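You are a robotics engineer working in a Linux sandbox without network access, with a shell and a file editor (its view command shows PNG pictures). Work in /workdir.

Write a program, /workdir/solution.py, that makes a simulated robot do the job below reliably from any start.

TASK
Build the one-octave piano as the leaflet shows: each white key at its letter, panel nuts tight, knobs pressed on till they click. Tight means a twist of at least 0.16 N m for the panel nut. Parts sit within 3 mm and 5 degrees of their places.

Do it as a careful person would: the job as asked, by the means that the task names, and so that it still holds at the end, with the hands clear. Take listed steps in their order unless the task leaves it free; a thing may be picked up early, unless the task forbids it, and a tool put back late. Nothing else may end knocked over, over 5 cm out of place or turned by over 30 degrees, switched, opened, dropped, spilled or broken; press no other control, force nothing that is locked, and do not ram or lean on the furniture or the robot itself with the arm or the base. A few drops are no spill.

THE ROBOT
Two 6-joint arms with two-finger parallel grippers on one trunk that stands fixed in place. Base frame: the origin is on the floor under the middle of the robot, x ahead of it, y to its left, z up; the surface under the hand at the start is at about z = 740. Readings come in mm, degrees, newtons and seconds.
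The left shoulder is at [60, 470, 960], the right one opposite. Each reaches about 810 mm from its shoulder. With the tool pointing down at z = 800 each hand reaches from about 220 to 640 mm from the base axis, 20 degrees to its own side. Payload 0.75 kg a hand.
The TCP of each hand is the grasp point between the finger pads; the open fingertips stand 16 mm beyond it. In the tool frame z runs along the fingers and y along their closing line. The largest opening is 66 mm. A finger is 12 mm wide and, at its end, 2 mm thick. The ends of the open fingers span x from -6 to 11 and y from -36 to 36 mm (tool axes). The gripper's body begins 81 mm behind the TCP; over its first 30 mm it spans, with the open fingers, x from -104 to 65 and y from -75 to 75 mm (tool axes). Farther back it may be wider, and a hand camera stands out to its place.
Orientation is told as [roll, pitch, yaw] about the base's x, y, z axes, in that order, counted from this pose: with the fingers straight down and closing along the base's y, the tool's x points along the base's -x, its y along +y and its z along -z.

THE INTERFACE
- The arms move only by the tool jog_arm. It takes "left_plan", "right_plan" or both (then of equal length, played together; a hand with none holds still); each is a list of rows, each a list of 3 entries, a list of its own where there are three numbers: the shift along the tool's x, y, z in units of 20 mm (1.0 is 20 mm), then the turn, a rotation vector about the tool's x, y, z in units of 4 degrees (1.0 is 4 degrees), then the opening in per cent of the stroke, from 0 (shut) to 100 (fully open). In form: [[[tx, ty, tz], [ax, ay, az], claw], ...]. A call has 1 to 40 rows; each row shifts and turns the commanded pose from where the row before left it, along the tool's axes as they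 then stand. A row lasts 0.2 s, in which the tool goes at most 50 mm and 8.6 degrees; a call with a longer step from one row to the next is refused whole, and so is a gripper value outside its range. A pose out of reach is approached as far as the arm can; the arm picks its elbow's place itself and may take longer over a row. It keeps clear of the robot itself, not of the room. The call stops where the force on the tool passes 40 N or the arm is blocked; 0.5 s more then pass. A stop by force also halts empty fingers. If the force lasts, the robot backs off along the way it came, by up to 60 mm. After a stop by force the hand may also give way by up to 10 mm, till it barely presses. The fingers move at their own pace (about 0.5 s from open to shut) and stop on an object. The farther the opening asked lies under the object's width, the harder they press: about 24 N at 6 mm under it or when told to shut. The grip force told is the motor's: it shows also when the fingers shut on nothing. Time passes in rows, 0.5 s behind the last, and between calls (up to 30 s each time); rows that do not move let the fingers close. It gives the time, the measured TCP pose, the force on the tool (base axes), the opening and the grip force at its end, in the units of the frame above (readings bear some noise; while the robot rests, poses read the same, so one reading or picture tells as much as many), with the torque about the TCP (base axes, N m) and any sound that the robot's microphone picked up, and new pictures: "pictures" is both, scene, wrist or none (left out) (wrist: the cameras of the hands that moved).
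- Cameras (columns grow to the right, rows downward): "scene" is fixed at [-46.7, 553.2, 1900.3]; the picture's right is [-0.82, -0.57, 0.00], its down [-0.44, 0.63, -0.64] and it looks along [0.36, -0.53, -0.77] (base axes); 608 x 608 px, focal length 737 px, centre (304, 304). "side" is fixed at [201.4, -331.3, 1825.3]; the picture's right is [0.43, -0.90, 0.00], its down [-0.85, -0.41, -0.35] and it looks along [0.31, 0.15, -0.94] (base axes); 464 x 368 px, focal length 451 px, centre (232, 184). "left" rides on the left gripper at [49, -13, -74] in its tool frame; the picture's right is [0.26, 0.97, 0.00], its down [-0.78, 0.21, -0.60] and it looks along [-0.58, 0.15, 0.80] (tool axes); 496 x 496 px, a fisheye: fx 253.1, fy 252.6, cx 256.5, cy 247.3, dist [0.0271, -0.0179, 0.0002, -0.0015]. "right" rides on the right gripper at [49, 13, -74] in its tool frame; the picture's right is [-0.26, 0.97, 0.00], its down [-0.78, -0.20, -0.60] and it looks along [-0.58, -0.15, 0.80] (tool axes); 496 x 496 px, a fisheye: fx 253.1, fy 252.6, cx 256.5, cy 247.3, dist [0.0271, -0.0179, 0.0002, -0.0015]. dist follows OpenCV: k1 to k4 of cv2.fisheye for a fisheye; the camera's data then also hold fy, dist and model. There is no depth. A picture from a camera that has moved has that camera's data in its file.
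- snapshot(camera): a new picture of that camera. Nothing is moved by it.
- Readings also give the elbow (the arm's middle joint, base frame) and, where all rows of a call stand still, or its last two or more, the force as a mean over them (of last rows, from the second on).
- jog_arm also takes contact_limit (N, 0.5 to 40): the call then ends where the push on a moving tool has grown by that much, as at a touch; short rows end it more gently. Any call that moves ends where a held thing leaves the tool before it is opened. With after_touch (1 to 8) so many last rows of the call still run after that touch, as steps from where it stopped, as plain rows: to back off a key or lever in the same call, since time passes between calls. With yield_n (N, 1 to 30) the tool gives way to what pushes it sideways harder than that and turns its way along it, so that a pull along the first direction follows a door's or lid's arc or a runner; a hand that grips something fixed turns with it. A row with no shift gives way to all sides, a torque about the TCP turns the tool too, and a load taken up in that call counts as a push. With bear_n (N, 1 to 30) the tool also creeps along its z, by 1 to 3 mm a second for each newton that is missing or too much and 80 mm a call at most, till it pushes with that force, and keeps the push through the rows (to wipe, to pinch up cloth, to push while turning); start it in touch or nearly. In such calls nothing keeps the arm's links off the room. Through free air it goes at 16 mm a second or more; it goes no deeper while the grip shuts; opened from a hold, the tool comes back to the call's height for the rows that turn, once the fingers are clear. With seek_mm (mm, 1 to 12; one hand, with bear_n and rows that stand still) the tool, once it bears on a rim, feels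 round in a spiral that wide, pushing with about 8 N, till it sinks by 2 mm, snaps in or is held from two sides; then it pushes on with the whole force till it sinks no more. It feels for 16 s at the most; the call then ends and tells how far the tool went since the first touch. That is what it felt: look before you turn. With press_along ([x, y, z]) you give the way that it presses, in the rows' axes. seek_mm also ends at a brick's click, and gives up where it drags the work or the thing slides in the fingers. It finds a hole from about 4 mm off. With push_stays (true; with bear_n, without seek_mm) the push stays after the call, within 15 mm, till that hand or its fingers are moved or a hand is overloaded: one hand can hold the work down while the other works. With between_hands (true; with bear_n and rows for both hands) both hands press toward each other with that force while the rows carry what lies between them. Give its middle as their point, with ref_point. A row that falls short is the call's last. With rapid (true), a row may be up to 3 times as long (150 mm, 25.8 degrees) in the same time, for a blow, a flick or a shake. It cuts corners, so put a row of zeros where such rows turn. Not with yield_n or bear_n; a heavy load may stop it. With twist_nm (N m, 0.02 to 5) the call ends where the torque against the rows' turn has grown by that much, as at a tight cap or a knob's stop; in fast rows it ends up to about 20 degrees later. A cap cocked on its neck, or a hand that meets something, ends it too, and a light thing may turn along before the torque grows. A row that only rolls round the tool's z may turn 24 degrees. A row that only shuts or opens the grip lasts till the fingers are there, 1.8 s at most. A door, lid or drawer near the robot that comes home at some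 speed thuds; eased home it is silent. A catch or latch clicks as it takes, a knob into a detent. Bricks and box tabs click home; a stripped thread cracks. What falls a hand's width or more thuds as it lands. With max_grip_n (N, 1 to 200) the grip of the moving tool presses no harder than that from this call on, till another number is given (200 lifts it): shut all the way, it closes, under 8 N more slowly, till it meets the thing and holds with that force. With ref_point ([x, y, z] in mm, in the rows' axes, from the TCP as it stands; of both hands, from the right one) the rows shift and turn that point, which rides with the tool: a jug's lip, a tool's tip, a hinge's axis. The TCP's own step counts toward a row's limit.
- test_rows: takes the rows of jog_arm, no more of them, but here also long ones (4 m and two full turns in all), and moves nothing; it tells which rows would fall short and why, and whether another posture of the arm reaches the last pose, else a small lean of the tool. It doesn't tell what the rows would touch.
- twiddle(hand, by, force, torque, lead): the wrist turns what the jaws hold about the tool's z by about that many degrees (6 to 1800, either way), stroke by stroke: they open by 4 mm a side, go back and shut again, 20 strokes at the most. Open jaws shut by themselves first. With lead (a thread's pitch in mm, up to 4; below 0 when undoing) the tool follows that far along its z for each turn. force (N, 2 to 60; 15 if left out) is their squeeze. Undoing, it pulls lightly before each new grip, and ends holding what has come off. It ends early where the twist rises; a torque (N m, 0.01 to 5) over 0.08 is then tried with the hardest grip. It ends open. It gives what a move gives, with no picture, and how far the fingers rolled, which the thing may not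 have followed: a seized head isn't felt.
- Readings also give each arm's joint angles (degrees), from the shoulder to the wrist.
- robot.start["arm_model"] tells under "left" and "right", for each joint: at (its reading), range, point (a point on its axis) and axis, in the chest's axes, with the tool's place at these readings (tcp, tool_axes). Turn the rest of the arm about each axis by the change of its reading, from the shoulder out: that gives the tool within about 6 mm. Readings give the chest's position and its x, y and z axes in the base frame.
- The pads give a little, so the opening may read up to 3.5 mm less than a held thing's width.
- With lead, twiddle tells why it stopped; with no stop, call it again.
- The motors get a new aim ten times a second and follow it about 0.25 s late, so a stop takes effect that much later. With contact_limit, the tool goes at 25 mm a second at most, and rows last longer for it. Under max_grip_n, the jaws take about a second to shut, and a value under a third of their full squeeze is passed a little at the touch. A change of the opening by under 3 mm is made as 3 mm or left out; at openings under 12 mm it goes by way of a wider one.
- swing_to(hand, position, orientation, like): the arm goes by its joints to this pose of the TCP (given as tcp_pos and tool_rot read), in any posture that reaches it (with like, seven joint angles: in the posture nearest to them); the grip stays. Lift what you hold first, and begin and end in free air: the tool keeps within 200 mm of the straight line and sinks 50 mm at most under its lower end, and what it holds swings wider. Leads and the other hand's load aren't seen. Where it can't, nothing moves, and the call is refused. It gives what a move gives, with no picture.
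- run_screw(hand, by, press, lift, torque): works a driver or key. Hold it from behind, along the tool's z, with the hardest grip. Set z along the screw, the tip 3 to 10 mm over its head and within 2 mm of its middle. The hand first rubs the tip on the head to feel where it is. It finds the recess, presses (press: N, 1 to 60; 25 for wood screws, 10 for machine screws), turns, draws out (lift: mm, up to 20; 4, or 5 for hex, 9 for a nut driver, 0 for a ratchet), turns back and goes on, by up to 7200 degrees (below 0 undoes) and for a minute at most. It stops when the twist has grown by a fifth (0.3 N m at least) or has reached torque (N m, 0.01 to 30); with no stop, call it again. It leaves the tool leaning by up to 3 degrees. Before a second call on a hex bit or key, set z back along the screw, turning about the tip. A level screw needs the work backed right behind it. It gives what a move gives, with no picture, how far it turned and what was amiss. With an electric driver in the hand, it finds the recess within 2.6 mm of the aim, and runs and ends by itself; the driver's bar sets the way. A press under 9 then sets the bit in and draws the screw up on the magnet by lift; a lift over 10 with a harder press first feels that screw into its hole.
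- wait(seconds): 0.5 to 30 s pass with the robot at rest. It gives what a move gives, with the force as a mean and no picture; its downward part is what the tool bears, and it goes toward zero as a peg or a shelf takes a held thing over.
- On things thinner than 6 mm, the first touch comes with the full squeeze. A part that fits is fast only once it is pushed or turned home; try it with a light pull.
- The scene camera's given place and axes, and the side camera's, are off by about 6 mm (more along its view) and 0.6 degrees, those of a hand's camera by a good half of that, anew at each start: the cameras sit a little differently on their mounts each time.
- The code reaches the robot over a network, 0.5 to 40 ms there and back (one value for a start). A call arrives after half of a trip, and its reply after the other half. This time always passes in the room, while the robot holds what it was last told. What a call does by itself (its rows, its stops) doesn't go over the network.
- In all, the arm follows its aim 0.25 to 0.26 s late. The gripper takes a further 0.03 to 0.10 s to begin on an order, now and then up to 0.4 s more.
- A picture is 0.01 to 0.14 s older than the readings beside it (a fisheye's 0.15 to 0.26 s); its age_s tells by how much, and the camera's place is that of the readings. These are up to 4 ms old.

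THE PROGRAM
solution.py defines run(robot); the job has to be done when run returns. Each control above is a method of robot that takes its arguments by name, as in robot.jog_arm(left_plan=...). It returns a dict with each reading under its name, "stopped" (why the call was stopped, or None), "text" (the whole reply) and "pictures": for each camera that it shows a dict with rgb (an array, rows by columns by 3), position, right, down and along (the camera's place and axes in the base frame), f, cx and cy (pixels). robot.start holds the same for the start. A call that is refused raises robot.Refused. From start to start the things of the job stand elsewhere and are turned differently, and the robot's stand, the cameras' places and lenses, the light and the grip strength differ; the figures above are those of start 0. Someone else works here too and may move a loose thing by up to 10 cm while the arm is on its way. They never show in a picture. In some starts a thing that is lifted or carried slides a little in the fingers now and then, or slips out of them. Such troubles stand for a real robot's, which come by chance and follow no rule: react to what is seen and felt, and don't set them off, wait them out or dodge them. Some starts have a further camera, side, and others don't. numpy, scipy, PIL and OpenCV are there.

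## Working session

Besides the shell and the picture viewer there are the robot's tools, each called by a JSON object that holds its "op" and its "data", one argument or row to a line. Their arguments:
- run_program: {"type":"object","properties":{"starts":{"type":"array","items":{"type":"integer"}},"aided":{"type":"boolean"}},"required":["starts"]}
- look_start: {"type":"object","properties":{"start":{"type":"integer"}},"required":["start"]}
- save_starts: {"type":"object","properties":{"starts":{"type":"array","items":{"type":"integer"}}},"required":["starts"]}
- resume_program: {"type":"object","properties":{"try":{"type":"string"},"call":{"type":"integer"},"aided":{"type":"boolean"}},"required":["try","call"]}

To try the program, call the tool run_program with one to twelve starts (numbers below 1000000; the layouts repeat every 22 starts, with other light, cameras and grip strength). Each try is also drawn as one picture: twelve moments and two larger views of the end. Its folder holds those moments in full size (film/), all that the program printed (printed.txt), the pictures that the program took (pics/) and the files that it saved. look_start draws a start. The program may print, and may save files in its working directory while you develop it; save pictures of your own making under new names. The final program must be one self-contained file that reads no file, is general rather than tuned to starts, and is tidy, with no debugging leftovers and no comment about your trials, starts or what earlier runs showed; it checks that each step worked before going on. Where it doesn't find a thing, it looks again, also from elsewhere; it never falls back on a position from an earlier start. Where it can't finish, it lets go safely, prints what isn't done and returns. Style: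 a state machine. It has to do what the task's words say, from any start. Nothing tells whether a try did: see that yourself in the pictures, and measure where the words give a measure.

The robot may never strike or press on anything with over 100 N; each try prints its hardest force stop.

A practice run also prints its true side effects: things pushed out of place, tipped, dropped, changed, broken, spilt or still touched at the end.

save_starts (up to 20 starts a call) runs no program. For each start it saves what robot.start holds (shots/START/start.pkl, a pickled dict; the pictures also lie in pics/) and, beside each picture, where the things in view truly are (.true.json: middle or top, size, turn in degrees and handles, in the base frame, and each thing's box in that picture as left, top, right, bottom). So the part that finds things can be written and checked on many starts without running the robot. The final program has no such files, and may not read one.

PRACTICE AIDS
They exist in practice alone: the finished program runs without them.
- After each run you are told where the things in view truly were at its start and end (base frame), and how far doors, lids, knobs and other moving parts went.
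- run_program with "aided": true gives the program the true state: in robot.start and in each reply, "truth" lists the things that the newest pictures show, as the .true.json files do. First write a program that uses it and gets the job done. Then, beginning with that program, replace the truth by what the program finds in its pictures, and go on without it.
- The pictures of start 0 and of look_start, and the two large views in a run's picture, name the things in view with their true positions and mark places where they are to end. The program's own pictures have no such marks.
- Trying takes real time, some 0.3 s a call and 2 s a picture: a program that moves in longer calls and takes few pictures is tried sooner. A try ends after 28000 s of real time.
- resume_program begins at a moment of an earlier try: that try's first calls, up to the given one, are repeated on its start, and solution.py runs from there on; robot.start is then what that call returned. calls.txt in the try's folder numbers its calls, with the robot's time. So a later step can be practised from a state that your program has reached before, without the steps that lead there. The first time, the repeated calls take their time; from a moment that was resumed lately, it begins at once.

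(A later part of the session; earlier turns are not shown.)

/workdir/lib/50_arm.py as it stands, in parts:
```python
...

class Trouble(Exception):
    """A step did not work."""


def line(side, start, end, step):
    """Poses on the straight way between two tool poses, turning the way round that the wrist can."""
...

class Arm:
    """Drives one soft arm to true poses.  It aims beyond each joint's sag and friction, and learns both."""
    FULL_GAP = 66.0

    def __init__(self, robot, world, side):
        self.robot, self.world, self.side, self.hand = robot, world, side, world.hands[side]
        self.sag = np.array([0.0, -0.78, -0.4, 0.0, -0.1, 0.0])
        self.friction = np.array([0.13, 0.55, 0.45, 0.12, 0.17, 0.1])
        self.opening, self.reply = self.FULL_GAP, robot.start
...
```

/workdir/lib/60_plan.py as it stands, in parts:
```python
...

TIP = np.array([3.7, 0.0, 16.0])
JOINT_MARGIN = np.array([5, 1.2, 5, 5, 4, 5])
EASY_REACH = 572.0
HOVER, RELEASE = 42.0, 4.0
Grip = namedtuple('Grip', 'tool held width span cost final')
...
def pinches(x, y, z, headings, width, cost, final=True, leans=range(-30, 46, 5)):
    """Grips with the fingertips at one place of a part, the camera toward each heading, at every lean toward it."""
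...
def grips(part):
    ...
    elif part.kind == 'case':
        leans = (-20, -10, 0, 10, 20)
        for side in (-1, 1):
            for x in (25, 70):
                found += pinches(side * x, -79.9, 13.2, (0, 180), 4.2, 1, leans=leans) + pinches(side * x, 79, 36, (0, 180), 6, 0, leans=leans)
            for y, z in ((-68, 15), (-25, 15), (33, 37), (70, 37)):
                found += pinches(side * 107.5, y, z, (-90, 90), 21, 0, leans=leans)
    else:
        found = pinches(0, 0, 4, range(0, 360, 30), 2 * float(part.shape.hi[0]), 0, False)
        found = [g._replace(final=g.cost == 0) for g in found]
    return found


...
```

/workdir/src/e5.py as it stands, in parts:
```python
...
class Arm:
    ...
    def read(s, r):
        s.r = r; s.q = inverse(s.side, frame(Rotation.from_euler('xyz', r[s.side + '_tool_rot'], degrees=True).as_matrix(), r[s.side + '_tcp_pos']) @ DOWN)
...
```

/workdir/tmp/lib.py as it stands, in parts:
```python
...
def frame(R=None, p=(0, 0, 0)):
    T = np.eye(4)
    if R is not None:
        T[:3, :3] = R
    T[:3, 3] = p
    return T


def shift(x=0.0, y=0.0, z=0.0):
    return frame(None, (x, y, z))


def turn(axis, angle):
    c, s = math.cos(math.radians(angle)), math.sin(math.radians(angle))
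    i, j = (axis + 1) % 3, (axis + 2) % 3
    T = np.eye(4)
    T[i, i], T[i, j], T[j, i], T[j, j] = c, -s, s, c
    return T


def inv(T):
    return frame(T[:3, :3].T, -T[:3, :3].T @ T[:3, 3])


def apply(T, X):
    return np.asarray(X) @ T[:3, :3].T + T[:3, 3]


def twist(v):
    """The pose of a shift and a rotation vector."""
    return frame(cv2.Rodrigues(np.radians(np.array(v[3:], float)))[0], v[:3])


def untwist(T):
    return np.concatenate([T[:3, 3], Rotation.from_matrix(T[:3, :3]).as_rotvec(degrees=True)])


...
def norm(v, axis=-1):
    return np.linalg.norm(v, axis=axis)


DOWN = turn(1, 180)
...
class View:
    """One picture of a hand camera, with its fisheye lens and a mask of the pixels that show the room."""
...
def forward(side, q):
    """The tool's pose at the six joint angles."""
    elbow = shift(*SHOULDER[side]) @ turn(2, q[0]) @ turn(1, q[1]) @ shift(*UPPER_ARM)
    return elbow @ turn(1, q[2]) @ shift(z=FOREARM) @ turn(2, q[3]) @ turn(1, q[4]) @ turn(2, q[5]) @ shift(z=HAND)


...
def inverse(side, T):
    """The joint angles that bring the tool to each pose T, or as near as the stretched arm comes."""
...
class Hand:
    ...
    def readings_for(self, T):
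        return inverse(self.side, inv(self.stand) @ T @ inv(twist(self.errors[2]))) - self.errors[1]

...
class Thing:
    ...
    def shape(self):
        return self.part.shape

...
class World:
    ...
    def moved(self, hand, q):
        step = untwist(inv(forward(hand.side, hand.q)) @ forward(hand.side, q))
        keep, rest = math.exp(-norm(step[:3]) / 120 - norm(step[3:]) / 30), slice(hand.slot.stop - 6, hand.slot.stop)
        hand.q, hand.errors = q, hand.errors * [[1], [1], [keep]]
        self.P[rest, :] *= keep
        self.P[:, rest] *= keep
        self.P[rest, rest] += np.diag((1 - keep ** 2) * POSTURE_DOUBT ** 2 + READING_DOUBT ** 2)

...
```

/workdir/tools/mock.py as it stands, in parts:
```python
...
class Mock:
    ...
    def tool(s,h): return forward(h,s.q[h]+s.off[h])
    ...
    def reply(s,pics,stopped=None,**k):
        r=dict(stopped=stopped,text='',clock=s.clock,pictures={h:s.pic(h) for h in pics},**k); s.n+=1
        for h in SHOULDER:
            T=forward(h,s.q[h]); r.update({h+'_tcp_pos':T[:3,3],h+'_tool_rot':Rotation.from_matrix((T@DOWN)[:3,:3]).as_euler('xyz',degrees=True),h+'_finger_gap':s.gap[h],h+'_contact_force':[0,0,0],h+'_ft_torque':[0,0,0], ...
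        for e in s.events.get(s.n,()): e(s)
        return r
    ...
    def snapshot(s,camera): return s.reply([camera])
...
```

```bash
cd /workdir; python - <<'E'
import re
p='lib/50_arm.py'; s=open(p).read()
a=s.index('class Arm:')
s=s[:a]+'''def angles_of(T):
    return Rotation.from_matrix((T @ DOWN)[:3, :3]).as_euler('xyz', degrees=True)


def pose_from(position, angles):
    return frame(Rotation.from_euler('xyz', angles, degrees=True).as_matrix(), position) @ DOWN


def on_grid(T):
    """A pose as coarse as the robot keeps its command."""
    return pose_from(T[:3, 3].round(1), angles_of(T).round(2))


class Arm:
    """Drives one soft arm to true poses.  It aims beyond each joint's sag and friction, and learns both."""
    FULL_GAP = 66.0
    ROCK = np.array([0.6, 0.7, 0.0])

    def __init__(self, robot, world, side):
        self.robot, self.world, self.side, self.hand = robot, world, side, world.hands[side]
        self.sag = np.array([0.0, -1.0, -0.42, 0.0, 0.0, 0.0])
        self.friction = np.array([0.15, 0.72, 0.4, 0.1, 0.1, 0.1])
        self.opening, self.reply, self.doubt = self.FULL_GAP, robot.start, 1.0
        self.aim, self.aim_known, self.rows_sent = self.reading(robot.start, side), False, 0

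    @staticmethod
    def reading(reply, side):
        return pose_from(reply[side + '_tcp_pos'], reply[side + '_tool_rot'])

    @property
    def pose(self):
        return self.hand.pose

    @property
    def gap(self):
        return self.reply[self.side + '_finger_gap']

    def call(self, control, **arguments):
        self.reply = getattr(self.robot, control)(**arguments)
        self.world.moved(self.hand, inverse(self.side, self.reading(self.reply, self.side)))
        return self.reply

    def lose_aim(self):
        """After a call that steered by itself, the commanded pose can only be guessed."""
        self.aim, self.aim_known = on_grid(forward(self.side, self.hand.q + self.sag)), False

    def regain_aim(self):
        """Command a pose outright, where the hand stands; this also clears what rounding has added up."""
        self.aim, self.aim_known, self.rows_sent = on_grid(forward(self.side, self.hand.q + self.sag)), True, 0
        self.call('swing_to', hand=self.side, position=self.aim[:3, 3].tolist(), orientation=angles_of(self.aim).tolist(),
                  like=list(self.reply[self.side + '_joint angles']))

    def row(self, step=np.zeros(6)):
        step = np.r_[step[:3].round(1), step[3:].round(2)]
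        self.aim, self.rows_sent = on_grid(self.aim @ twist(step)), self.rows_sent + step.any()
        return [(step[:3] / 20).tolist(), (step[3:] / 4).tolist(), 100 * float(min(self.opening / self.FULL_GAP, 1))]

    def send(self, aims, rest, picture=False, **options):
        """Play commanded poses as rows, and some rows of rest; True if they all ran."""
        rows = []
        for aim in aims:
            step = untwist(inv(self.aim) @ aim)
            for left in range(int(max(norm(step[:3]) / 48, norm(step[3:]) / 8.3)) + 1, 0, -1):
                rows.append(self.row(untwist(inv(self.aim) @ aim) / left))
        rows += [self.row()] * rest
        while rows:
            batch, rows = rows[:40], rows[40:]
            self.call('jog_arm', **{self.side + '_plan': batch}, pictures='wrist' if picture and not rows else 'none', **options)
            if self.reply['stopped']:
                self.lose_aim()
                return False
        return True

    def follow(self, poses, picture=False, free=True):
        """Lead the tool through true poses.  In free air, where it comes to rest teaches sag and friction."""
        q = np.vstack([self.hand.q, self.hand.readings_for(np.array(poses))])
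        way = np.clip((q[1:] - q[np.maximum(np.arange(len(poses)) - 1, 0)]) / 0.04, -1, 1)
        aims = [forward(self.side, v) for v in q[1:] + self.sag + way * self.friction]
        if not self.send(aims, 2 if picture else 1, picture):
            raise Trouble(f'the {self.side} arm was stopped ({self.reply["stopped"]})')
        self.doubt = min(self.doubt + 0.15 + np.abs(q[-1] - q[0])[:3].sum() / 20, 1.5)
        if free:
            steady = np.abs(q[-1] - q[max(len(q) - 3, 0)])[:3].min() > 0.1 and len(poses) < 4
            gain = self.doubt / (self.doubt + 1) if steady else 0.25
            short = gain * np.clip(q[-1] - self.hand.q, -0.6, 0.6) * (np.abs(way[-1]) > 0.9)
            self.doubt *= 1 - gain * steady
            self.sag += 0.7 * short
            self.friction = np.clip(self.friction + 0.3 * short * way[-1], (0.05, 0.4, 0.2, 0.03, 0.03, 0.03), (0.3, 1.3, 0.7, 0.2, 0.2, 0.2))

    def move(self, *goals, step=20.0, picture=False, free=True):
        """Go straight from goal to goal, slowing down before the last."""
        poses = [self.pose]
        for goal in goals:
            poses += line(self.side, poses[-1], goal, step)
        last = untwist(inv(poses[-1]) @ poses[-2])
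        if norm(last[:3]) > 5 or norm(last[3:]) > 1.5:
            poses[-1:-1] = [poses[-1] @ twist(u * last) for u in (0.35, 0.08)]
        self.follow(poses[1:], picture, free)

    def rocked(self, pose, notches, point=TIP):
        """A pose tipped about a point of the tool.  One notch more at each step keeps every joint turning, so that none sticks."""
        pivot = apply(pose, point)
        return shift(*pivot) @ twist(np.r_[0, 0, 0, turn(2, self.hand.q[0])[:3, :3] @ self.ROCK * notches]) @ shift(*-pivot) @ pose

    def step_to(self, goal, picture=False, free=True):
        """A short, exact move."""
        self.follow([self.pose @ twist(0.55 * untwist(inv(self.pose) @ goal)), goal], picture, free)

    def miss(self, goal, points=TIP):
        """How far these points of the tool lie from where the goal has them."""
        return apply(self.pose, points) - apply(goal, points)

    def set_opening(self, opening, picture=False):
        self.opening = opening
        self.send([], 6, picture)

    def view(self):
        """The newest picture of this hand."""
        pictures = self.reply['pictures'] if self.side in self.reply['pictures'] else self.robot.snapshot(camera=self.side)['pictures']
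        return View(pictures[self.side])


'''
s=s.replace('''class Trouble(Exception):''','''TIP = np.array([3.7, 0.0, 16.0])


class Trouble(Exception):''')
open(p,'w').write(s)
p='lib/60_plan.py'; s=open(p).read()
s=s.replace("TIP = np.array([3.7, 0.0, 16.0])\n","")
s=s.replace('''        found = pinches(0, 0, 4, range(0, 360, 30), 2 * float(part.shape.hi[0]), 0, False)
        found = [g._replace(final=g.cost == 0) for g in found]
''','''        found = pinches(0, 0, 4, range(0, 360, 30), 2 * float(part.shape.hi[0]), 0, False)
        found = [g._replace(final=True, tool=g.tool @ shift(TIP[0]), held=g.held @ shift(TIP[0])) if g.cost == 0 else g for g in found]
''')
open(p,'w').write(s)
E
grep -n "tail_x\|seat" lib/*.py | grep -v "^lib/70\|^lib/15" | cut -c1-170
```

```text
lib/40_world.py:84:    def seated(self):
lib/40_world.py:101:        if not self.seated():
lib/40_world.py:306:                    self.put(thing, pose @ shift(tail_x(part) - tail_x(thing.part)), (3, 3, 0.05, 0.02, 0.02, 2))
lib/40_world.py:317:            start = inv(camera) @ guess @ turn(2, half) @ shift(-0.7 * tail_x(variant))
lib/40_world.py:336:            fitted, agreement, _ = fit(view, part.shape, T @ shift(tail_x(thing.part) - tail_x(part)), (1, 1.5, 0.5, 0.2, 0.2, 1), others)
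lib/40_world.py:345:                t.local = t.local @ shift(tail_x(t.part) - tail_x(parts[k]))
lib/60_plan.py:23:        x, width = tail_x(part), float(np.ptp(part.shape.boxes[-3, 0]))
lib/60_plan.py:126:    def seat_costs(self, thing, choices):
lib/60_plan.py:127:        """The cost of each grip for fitting a part, and how high above its seat it has to be let go."""
lib/60_plan.py:128:        seat, drops = self.world.case.pose @ thing.part.seat, np.array([0.0, 3.0, 6.0])
lib/60_plan.py:130:            return np.full(len(choices), self.rate('right', choices, seat, 8, [thing]).min()), np.zeros(len(choices))
lib/60_plan.py:131:        costs = np.array([self.rate('right', choices, raised(seat, drop), RELEASE, [thing]) + drop / 2 for drop in drops])
lib/60_plan.py:135:        """The next move of a part: straight to its seat, or to a spot on the table from where it can go there."""
lib/60_plan.py:137:        at_seat = self.seat_costs(thing, finals)[0] + [g.cost for g in finals]
lib/60_plan.py:138:        if not np.isfinite(at_seat).any():
lib/60_plan.py:141:        k = np.argmin(costs + at_seat)
lib/60_plan.py:142:        direct = Leg('right', finals[k], openings[k], None) if np.isfinite(costs[k] + at_seat[k]) else None
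lib/60_plan.py:143:        if costs[k] + at_seat[k] < at_seat.min() + 6:
lib/60_plan.py:145:        best = np.argsort(at_seat)[:12]
lib/60_plan.py:146:        cost, ferry = self.ferry(thing, [finals[i] for i in best], at_seat[best])
lib/60_plan.py:147:        return ferry if cost + 3 < costs[k] + at_seat[k] else direct
lib/60_plan.py:158:    def ferry(self, thing, finals, at_seat):
lib/60_plan.py:161:        after = np.array([self.strain('right', spots @ g.tool) + cost for g, cost in zip(finals, at_seat)]).min(0)
lib/60_plan.py:189:        """How far the farthest of these seats lies from the right shoulder."""
lib/60_plan.py:190:        seats = spread_out(case_poses, np.array([part.seat[:3, 3] for part in parts]))
lib/60_plan.py:191:        return norm(seats[..., :2] - self.world.hands['right'].stand[:2, 3] - SHOULDER['right'][:2]).max(1)
lib/60_plan.py:194:        """A pull that brings the seats nearer: the grip, its opening and the case's poses on the way; None if there is no room."""
lib/60_plan.py:199:        rim, inside = np.vstack([CASE.shape.edges[::3, :3] * (1, 1, 0) + (0, 0, z) for z in (1, 18)]), [case, *self.world.seated()]
```

```bash
cd /workdir; ls; ls lib src tools; wc -l lib/*.py src/dev.py; ls runs | tail -20
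```

```text
lib
old
pics
runs
shots
solution.py
src
start0
tmp
tools
lib:
00_head.py
10_shapes.py
15_kit.py
20_vision.py
30_arm_model.py
40_world.py
50_arm.py
60_plan.py
70_job.py

src:
base.py
dev.py
e1.py
e10.py
e2.py
e3.py
e4.py
e5.py
e6.py
e7.py
e8.py
e9.py
kin.py
s1.py
vis.py

tools:
a1.py
ba0.py
ba1.py
ba2.py
build.sh
c1.py
c2.py
c3.py
c4.py
c5.py
chk_fk.py
crop.py
dl.py
dv.py
fric.py
k1.py
k2.py
k3.py
k4.py
k5.py
k6.py
lay.py
m1.py
m2.py
mock.py
models.py
montage.py
ortho.py
p1.py
plot.py
q1.py
q2.py
q3.py
q4.py
q5.py
s1.py
s2.py
s3.py
s4.py
s5.py
s6.py
t1.py
t2.py
w1.py
   89 lib/00_head.py
  130 lib/10_shapes.py
  109 lib/15_kit.py
  305 lib/20_vision.py
   34 lib/30_arm_model.py
  350 lib/40_world.py
  143 lib/50_arm.py
  261 lib/60_plan.py
  251 lib/70_job.py
   94 src/dev.py
 1766 total
006_start4
007_start4
008_start4
009_start1
009_start12
009_start17
009_start2
009_start4
009_start7
010_start0
010_start4
011_start4
012_start0
012_start4
013_start4
014_start4
015_start4
016_start4
017_start2
017_start4
```

```bash
cd /workdir; cat lib/00_head.py lib/10_shapes.py lib/15_kit.py
```

```text
"""Build the one-octave piano with two soft arms, steered by the hand cameras.

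The program knows the shapes of the kit.  It finds them in the pictures of the hands, keeps
their poses and the errors of the arms in one Kalman filter, and closes every grasp and every
fit by looking again.  Lengths are mm and angles degrees; poses are 4 x 4 matrices.
"""
import enum
import functools
import itertools
import math
from collections import Counter, namedtuple

import cv2
import numpy as np
from numpy.lib.stride_tricks import sliding_window_view
from scipy.linalg import block_diag
from scipy.ndimage import gaussian_filter1d, uniform_filter1d
from scipy.optimize import least_squares, linear_sum_assignment
from scipy.spatial.transform import Rotation

TABLE_Z = 740.0


# ---------------------------------------------------------------- poses

def frame(R=None, p=(0, 0, 0)):
    T = np.eye(4)
    if R is not None:
        T[:3, :3] = R
    T[:3, 3] = p
    return T


def shift(x=0.0, y=0.0, z=0.0):
    return frame(None, (x, y, z))


def turn(axis, angle):
    c, s = math.cos(math.radians(angle)), math.sin(math.radians(angle))
    i, j = (axis + 1) % 3, (axis + 2) % 3
    T = np.eye(4)
    T[i, i], T[i, j], T[j, i], T[j, j] = c, -s, s, c
    return T


def inv(T):
    return frame(T[:3, :3].T, -T[:3, :3].T @ T[:3, 3])


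def apply(T, X):
    return np.asarray(X) @ T[:3, :3].T + T[:3, 3]


def twist(v):
    """The pose of a shift and a rotation vector."""
    return frame(cv2.Rodrigues(np.radians(np.array(v[3:], float)))[0], v[:3])


def untwist(T):
    return np.concatenate([T[:3, 3], Rotation.from_matrix(T[:3, :3]).as_rotvec(degrees=True)])


def adjoint(T):
    """Turns a small twist of the frame T into the same motion of the frame that T is given in."""
    R, A = T[:3, :3], np.zeros((6, 6))
    A[:3, :3] = A[3:, 3:] = R
    A[:3, 3:] = np.radians(np.cross(T[:3, 3], R.T).T)
    return A


def on_table(x, y, yaw, z=0.0):
    return shift(x, y, TABLE_Z + z) @ turn(2, yaw)


def yaw_of(T):
    return math.degrees(math.atan2(T[1, 0], T[0, 0]))


def tilt_of(T):
    return math.degrees(math.acos(np.clip(T[2, 2], -1, 1)))


def norm(v, axis=-1):
    return np.linalg.norm(v, axis=axis)


DOWN = turn(1, 180)


# ---------------------------------------------------------------- shapes

PAINT = dict(table=(120, 124, 124), ivory=(205, 202, 188), ink=(45, 45, 48), black=(34, 34, 36), lead=(85, 90, 102),
             wood=(150, 102, 58), navy=(52, 62, 88), felt=(110, 38, 38), pot=(30, 85, 55), steel=(150, 155, 165),
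             shaft=(95, 95, 105), white=(195, 195, 190), pcb=(45, 120, 68), rubber=(140, 140, 140), hole=(22, 24, 28),
             socket=(60, 58, 48), brass=(150, 118, 35), red=(170, 45, 42), yellow=(190, 155, 35), green=(40, 135, 72))
FACE_SHADE = (0.58, 0.58, 0.58, 0.58, 0.3, 1.0)
SHADOW_TRUST = 0.25


class Shape:
    """A solid of boxes and upright posts, with painted strokes on its top faces."""

    def __init__(self, boxes=(), posts=(), strokes=(), pitch=2.5):
        self.boxes = np.array([b[:6] for b in boxes], np.float32).reshape(-1, 3, 2)
        self.posts = np.array([p[:5] for p in posts], np.float32).reshape(-1, 5)
        self.strokes = [(np.array(s[0], np.float32), s[1], s[2]) for s in strokes]
        self.faces = np.array([np.multiply(PAINT[s[-1]], k) for s in (*boxes, *posts, *strokes) for k in FACE_SHADE])
        corners = [self.boxes[:, :, 0], self.boxes[:, :, 1]]
        for sign, z in ((-1, 3), (1, 4)):
            corners.append(np.c_[self.posts[:, :2] + sign * self.posts[:, 2:3], self.posts[:, z]])
        self.lo, self.hi = np.vstack(corners).min(0), np.vstack(corners).max(0)
        self.middle, self.radius = (self.lo + self.hi) / 2, float(norm(self.hi - self.lo)) / 2
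        self.round, self.edges = not boxes, self.sample_edges(pitch)

    def sample_edges(self, pitch):
        """Rows of point, tangent, the normals of the two faces, post radius (outlines only) and trust."""
        out, axes = [], np.eye(3)

        def add(P, t, n1, n2, radius=0, trust=1):
            out.append(np.hstack([P] + [np.broadcast_to(v, (len(P), len(np.atleast_1d(v).T))) for v in (t, n1, n2, radius, trust)]))

        def spread(length):
            n = max(1, int(round(length / pitch)))
            return ((np.arange(n) + 0.5) / n)[:, None]

        for box in self.boxes:
            flat = box[2, 1] - box[2, 0] < 0.2
            for a, b, c in ((0, 1, 2), (1, 0, 2), (2, 0, 1)):
                for sb, sc in ((0, 0), (0, 1), (1, 0), (1, 1)):
                    if not (flat and (a == 2 or sc == 0)):
                        start = axes[a] * box[a, 0] + axes[b] * box[b, sb] + axes[c] * box[c, sc]
                        span = box[a, 1] - box[a, 0]
                        add(start + spread(span) * span * axes[a], axes[a], axes[b] * (2 * sb - 1), axes[c] * (2 * sc - 1),
                            trust=SHADOW_TRUST if c == 2 and sc == 0 else 1)
        for x, y, r, z0, z1 in self.posts:
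            a = 2 * np.pi * spread(max(8 * pitch, 4 * np.pi * r))
            out_dir, round_dir = np.c_[np.cos(a), np.sin(a), 0 * a], np.c_[-np.sin(a), np.cos(a), 0 * a]
            add([x, y, z1] + r * out_dir, round_dir, out_dir, axes[2])
            if z1 - z0 > 0.2:
                add([x, y, z0] + r * out_dir, round_dir, out_dir, out_dir, trust=SHADOW_TRUST)
                for side in (-r, r):
                    add([x, y, z0] + spread(2 * (z1 - z0)) * (z1 - z0) * axes[2], axes[2], 0 * axes[2], 0 * axes[2], side)
        for lines, _, z in self.strokes:
            for x0, y0, x1, y1 in lines:
                d = np.array([x1 - x0, y1 - y0, 0])
                add([x0, y0, z] + spread(1.5 * np.linalg.norm(d)) * d, d / np.linalg.norm(d), axes[2], axes[2])
        return np.vstack(out)

    def outline(self, eye):
        """Edge points, tangents and trust of the edges that may show from this eye point."""
        E = self.edges
        P, view = E[:, :3].copy(), eye - E[:, :3]
        rim = E[:, 12] != 0
        level = np.maximum(np.hypot(view[rim, 0], view[rim, 1]), 1e-6)[:, None]
        lean = np.clip(np.abs(E[rim, 12:13]) / level, 0, 1)
        toward = view[rim, :2] / level
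        P[rim, :2] += E[rim, 12:13] * np.sqrt(1 - lean ** 2) * toward[:, ::-1] * (-1, 1) + np.abs(E[rim, 12:13]) * lean * toward
        keep = np.flatnonzero(rim | ((view * E[:, 6:9]).sum(1) > 0) | ((view * E[:, 9:12]).sum(1) > 0))
        return P[keep], E[keep, 3:6], E[keep, 13]

    def cast(self, eye, rays):
        """Distance to the first hit of each ray and the face that it hits (6 numbers a solid, top last)."""
        n, eye = len(rays), eye.astype(np.float32)
        far, face = np.full(n, np.inf, np.float32), np.zeros(n, int)
        D = np.where(np.abs(rays) < 1e-7, 1e-7, rays).astype(np.float32).T.copy()
        step = 1 / D

        def slab(lo, hi, step):
            a, b = (lo - eye)[:, None] * step, (hi - eye)[:, None] * step
            near = np.minimum(a, b)
            enter = near.max(0)
            return near, enter, (enter < np.maximum(a, b).min(0)) & (enter > 0)

        a, b = (self.lo - eye)[:, None] * step, (self.hi - eye)[:, None] * step
        sel = np.flatnonzero(np.maximum(np.minimum(a, b).max(0), 0) < np.maximum(a, b).min(0))
        if not len(sel):
            return far, face
        D, step = D[:, sel], step[:, sel]
        t, f = far[sel], face[sel]
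        for i, box in enumerate(self.boxes):
            near, enter, hit = slab(box[:, 0], box[:, 1], step)
            k = np.flatnonzero(hit & (enter < t))
            axis = near[:, k].argmax(0)
            t[k], f[k] = enter[k], 6 * i + 2 * axis + (D[axis, k] < 0)
        level = D[0] ** 2 + D[1] ** 2
        for i, (x, y, r, z0, z1) in enumerate(self.posts, len(self.boxes)):
            ex, ey = x - eye[0], y - eye[1]
            room = r * r * level - (ex * D[1] - ey * D[0]) ** 2
            k = np.flatnonzero(room > 0)
            mid, half = (ex * D[0, k] + ey * D[1, k]) / level[k], np.sqrt(room[k]) / level[k]
            a, b = (z0 - eye[2]) * step[2, k], (z1 - eye[2]) * step[2, k]
            cap = np.minimum(a, b)
            enter = np.maximum(mid - half, cap)
            hit = (enter < np.minimum(mid + half, np.maximum(a, b))) & (enter > 0) & (enter < t[k])
            t[k[hit]], f[k[hit]] = enter[hit], 6 * i + 5 * (cap >= mid - half)[hit]
        if self.strokes:
            X = eye[:, None] + D * np.minimum(t, 1e4)
            for i, (lines, width, z) in enumerate(self.strokes, len(self.boxes) + len(self.posts)):
                lo, hi = lines.reshape(-1, 2).min(0) - width, lines.reshape(-1, 2).max(0) + width
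                k = np.flatnonzero((np.abs(X[2] - z) < 0.05) & (X[0] > lo[0]) & (X[0] < hi[0]) & (X[1] > lo[1]) & (X[1] < hi[1]))
                f[k[stroke_distance(X[:2, k].T, lines) < width / 2]] = 6 * i + 5
        far[sel], face[sel] = t, f
        return far, face

    def distance(self, X):
        """How far each point lies from the solid; below 0 inside."""
        X = X[:, None]
        box = np.maximum(self.boxes[:, :, 0] - X, X - self.boxes[:, :, 1])
        x, y, r, z0, z1 = self.posts.T
        post = np.stack([np.hypot(X[..., 0] - x, X[..., 1] - y) - r, np.maximum(z0 - X[..., 2], X[..., 2] - z1)], -1)
        return np.hstack([norm(np.maximum(d, 0)) + np.minimum(d.max(2), 0) for d in (box, post)]).min(1)


def stroke_distance(X, lines):
    d, rel = lines[:, 2:] - lines[:, :2], X[:, None] - lines[:, :2]
    u = np.clip((rel * d).sum(2) / (d * d).sum(1), 0, 1)
    return np.linalg.norm(rel - u[..., None] * d, axis=2).min(1, initial=1e9)


# ---------------------------------------------------------------- the kit
# Every part has its origin in the middle of its underside, x toward the high notes and y toward the rear.

def arc(x, y, a, b, start, stop, n):
    return [(x + a * math.cos(t), y + b * math.sin(t)) for t in np.radians(np.linspace(start, stop, n + 1))]


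def segments(paths, x=0.0, y=0.0, scale=1.0):
    return [(x + scale * a[0], y + scale * a[1], x + scale * b[0], y + scale * b[1])
            for path in paths for a, b in zip(path, path[1:])]


GLYPHS = dict(C=[arc(0.2, 0, 5.1, 5.7, 35, 325, 10)],
              D=[[(-4.6, 5.7), (-4.6, -5.7), *arc(-0.5, 0, 5.6, 5.7, -90, 90, 6), (-4.6, 5.7)]],
              E=[[(5.2, 5.7), (-4.4, 5.7), (-4.4, -5.7), (5.2, -5.7)], [(-4.4, 0), (3.9, 0)]],
              F=[[(5, 5.7), (-3.4, 5.7), (-3.4, -5.7)], [(-3.4, -0.7), (4.8, -0.7)]],
              G=[[*arc(0.1, 0, 5.3, 5.7, 38, 315, 10), (5, -3.6), (5, -0.6), (0.8, -0.6)]],
              A=[[(-5.1, -5.8), (-0.7, 5.7), (0.7, 5.7), (5.1, -5.8)], [(-3.5, -2.3), (3.5, -2.3)]],
              B=[[(-4.7, 5.7), (-4.7, -5.7), *arc(1.7, -2.7, 3.3, 3, -90, 90, 4), (-4.7, 0.3)],
                 [*arc(1.4, 3, 3, 2.7, -90, 90, 4), (-4.7, 5.7)]])
LETTERS = 'CDEFGABC'
LETTER_X = 23.6 * (np.arange(8) - 3.5)
PIN_X = np.r_[-94.4 + 14.16 * (np.arange(5) + 0.5), -23.6 + 94.4 / 7 * (np.arange(7) + 0.5), 77.88]
WHITE_PINS, BLACK_PINS = (0, 2, 4, 5, 7, 9, 11, 12), (1, 3, 6, 8, 10)
SHAFT_X = dict(red=-50.1, yellow=0.0, green=50.1)
FLOOR_Z, RAIL_Z, DECK_Z, POST_Z = 12.0, 21.5, 47.0, 66.0
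KEY_HEIGHT, PANEL_HEIGHT, NUT_HEIGHT, KNOB_HEIGHT = 12.5, 8.0, 13.0, 15.0
PIN_Y, SHAFT_Y, STUD_X, STUD_Y = 44.5, 67.9, 107.0, 52.0


def case_shape():
    boxes = [(-118, 118, -82, 82, 3, FLOOR_Z, 'navy'), (-97, 97, -82, -77.8, FLOOR_Z, 18.1, 'navy'),
             (-97, 97, 76, 82, FLOOR_Z, DECK_Z, 'navy'), (-97, 97, 37.8, 52.9, FLOOR_Z, RAIL_Z, 'felt')]
    posts = []
    for side, x in ((-1, (-118, -97)), (1, (97, 118))):
        boxes += [(*x, -82, 21.8, FLOOR_Z, 27.9, 'wood'), (*x, 21.8, 82, FLOOR_Z, DECK_Z, 'wood')]
        posts += [(side * STUD_X, STUD_Y, 2.5, DECK_Z, POST_Z, 'steel'), (side * 70, -44.3, 2.4, FLOOR_Z, 18.2, 'white')]
    for x in SHAFT_X.values():
        boxes.append((x - 6.4, x + 6.4, SHAFT_Y - 6.4, SHAFT_Y + 6.4, FLOOR_Z, 41, 'pot'))
        posts.append((x, SHAFT_Y, 2.95, 41, POST_Z, 'shaft'))
    letters = [(segments(GLYPHS[c], x, -62.2, 0.975), 2.8, FLOOR_Z, 'white') for c, x in zip(LETTERS, LETTER_X)]
    return Shape(boxes, posts, letters)


def white_shape(i):
    x, h = PIN_X[WHITE_PINS[i]] - LETTER_X[i], KEY_HEIGHT
    half = 6.5 if i < 3 else 6.3
    body = [(-11.3, 11.3, -64, -24.9, 0, h, 'ivory'), (x - half, x + half, -24.9, 64, 0, h, 'ivory')]
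    if i == 7:
        body = [(-11.3, 11.3, -64, 64, 0, h, 'ivory')]
    return Shape(body + [(x - 5.3, x + 5.3, 38.8, 51.8, h, 24.6, 'lead'), (x - 2.5, x + 2.5, 54.3, 59.3, h, h + 0.02, 'socket')],
                 [], [(segments(GLYPHS[LETTERS[i]], 0, -51, 0.93), 1.7, h, 'ink')])


def black_shape():
    return Shape([(-5.85, 5.85, -44, 44, 0, KEY_HEIGHT, 'black'), (-4.75, 4.75, -43.4, 7, KEY_HEIGHT, 23, 'black'),
                  (-5.3, 5.3, 18.4, 31.4, KEY_HEIGHT, 24.6, 'lead')])


def board_shape():
    return Shape([(-94, 94, -19.5, 19.5, 0, 1.5, 'pcb'), (-92.5, 92.5, 2.7, 15.1, 1.5, 9.5, 'rubber')],
                 [(x, -11.4, 2.85, 1.5, 1.52, 'table') for x in (-70, 70)])


def panel_shape():
    h = PANEL_HEIGHT
    holes = [(x, -1, 3.5, h, h + 0.02, 'hole') for x in (-STUD_X, STUD_X)]
    holes += [(x, 15, 3.75, h, h + 0.02, 'hole') for x in SHAFT_X.values()]
    rings = [(segments([arc(x, 15, 11.25, 11.25, 0, 360, 20)]), 2.5, h, paint) for paint, x in SHAFT_X.items()]
    return Shape([(-118, 118, -29, 29, 0, h, 'navy')], holes, rings)


def nut_shape():
    return Shape([], [(0, 0, 11, 0, NUT_HEIGHT, 'brass'), (0, 0, 3.4, NUT_HEIGHT, NUT_HEIGHT + 0.02, 'socket')], pitch=2)


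def knob_shape(paint):
    return Shape([], [(0, 0, 9, 0, KNOB_HEIGHT, paint)], pitch=2)


class Part:
    """A piece of the kit and its seat in the case."""

    def __init__(self, name, kind, shape, seat):
        self.name, self.kind, self.shape, self.seat = name, kind, shape, seat


WHITE_NAMES = ('key C', 'key D', 'key E', 'key F', 'key G', 'key A', 'key B', 'wide key C')
CASE = Part('case', 'case', case_shape(), None)
BOARD = Part('contact board', 'board', board_shape(), shift(0, -32.9, FLOOR_Z))
WHITES = [Part(name, 'white', white_shape(i), shift(LETTER_X[i], -12.3, RAIL_Z)) for i, name in enumerate(WHITE_NAMES)]
BLACKS = [Part(f'black key {n}', 'black', black_shape(), shift(PIN_X[i], 7.7, RAIL_Z)) for n, i in enumerate(BLACK_PINS, 1)]
PANEL = Part('top panel', 'panel', panel_shape(), shift(0, 53, DECK_Z))
NUTS = [Part(f'{name} nut', 'nut', nut_shape(), shift(x, STUD_Y, DECK_Z + PANEL_HEIGHT))
        for name, x in (('left', -STUD_X), ('right', STUD_X))]
KNOBS = [Part(f'{paint} knob', paint, knob_shape(paint), shift(x, SHAFT_Y, DECK_Z + PANEL_HEIGHT)) for paint, x in SHAFT_X.items()]
LEAFLET = [BOARD, *WHITES, *BLACKS, PANEL, *NUTS, *KNOBS]
BATTEN_HEIGHT = 14.0
BATTENS = Shape([(x - 10, x + 10, -38, 38, -BATTEN_HEIGHT, 0, 'wood') for x in (-70, 70)])
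PINS = Shape([], [(x, y, 1.7, FLOOR_Z, top, 'steel') for x in PIN_X for y, top in ((-6.5, 28.5), (PIN_Y, 34))])
WALL = Shape([(-500, 500, -200, 0, 0, 500, 'white')], pitch=500)
LEAFLET_STAND = Shape([(0.45 * z, 250, -270, 270, z, z + 40, 'white') for z in range(40, 280, 40)], pitch=500)


def tail_x(part):
    """How far the tail of a white key lies beside its middle."""
    return part.shape.boxes[-1, 0].mean() if part.kind == 'white' else 0.0
```

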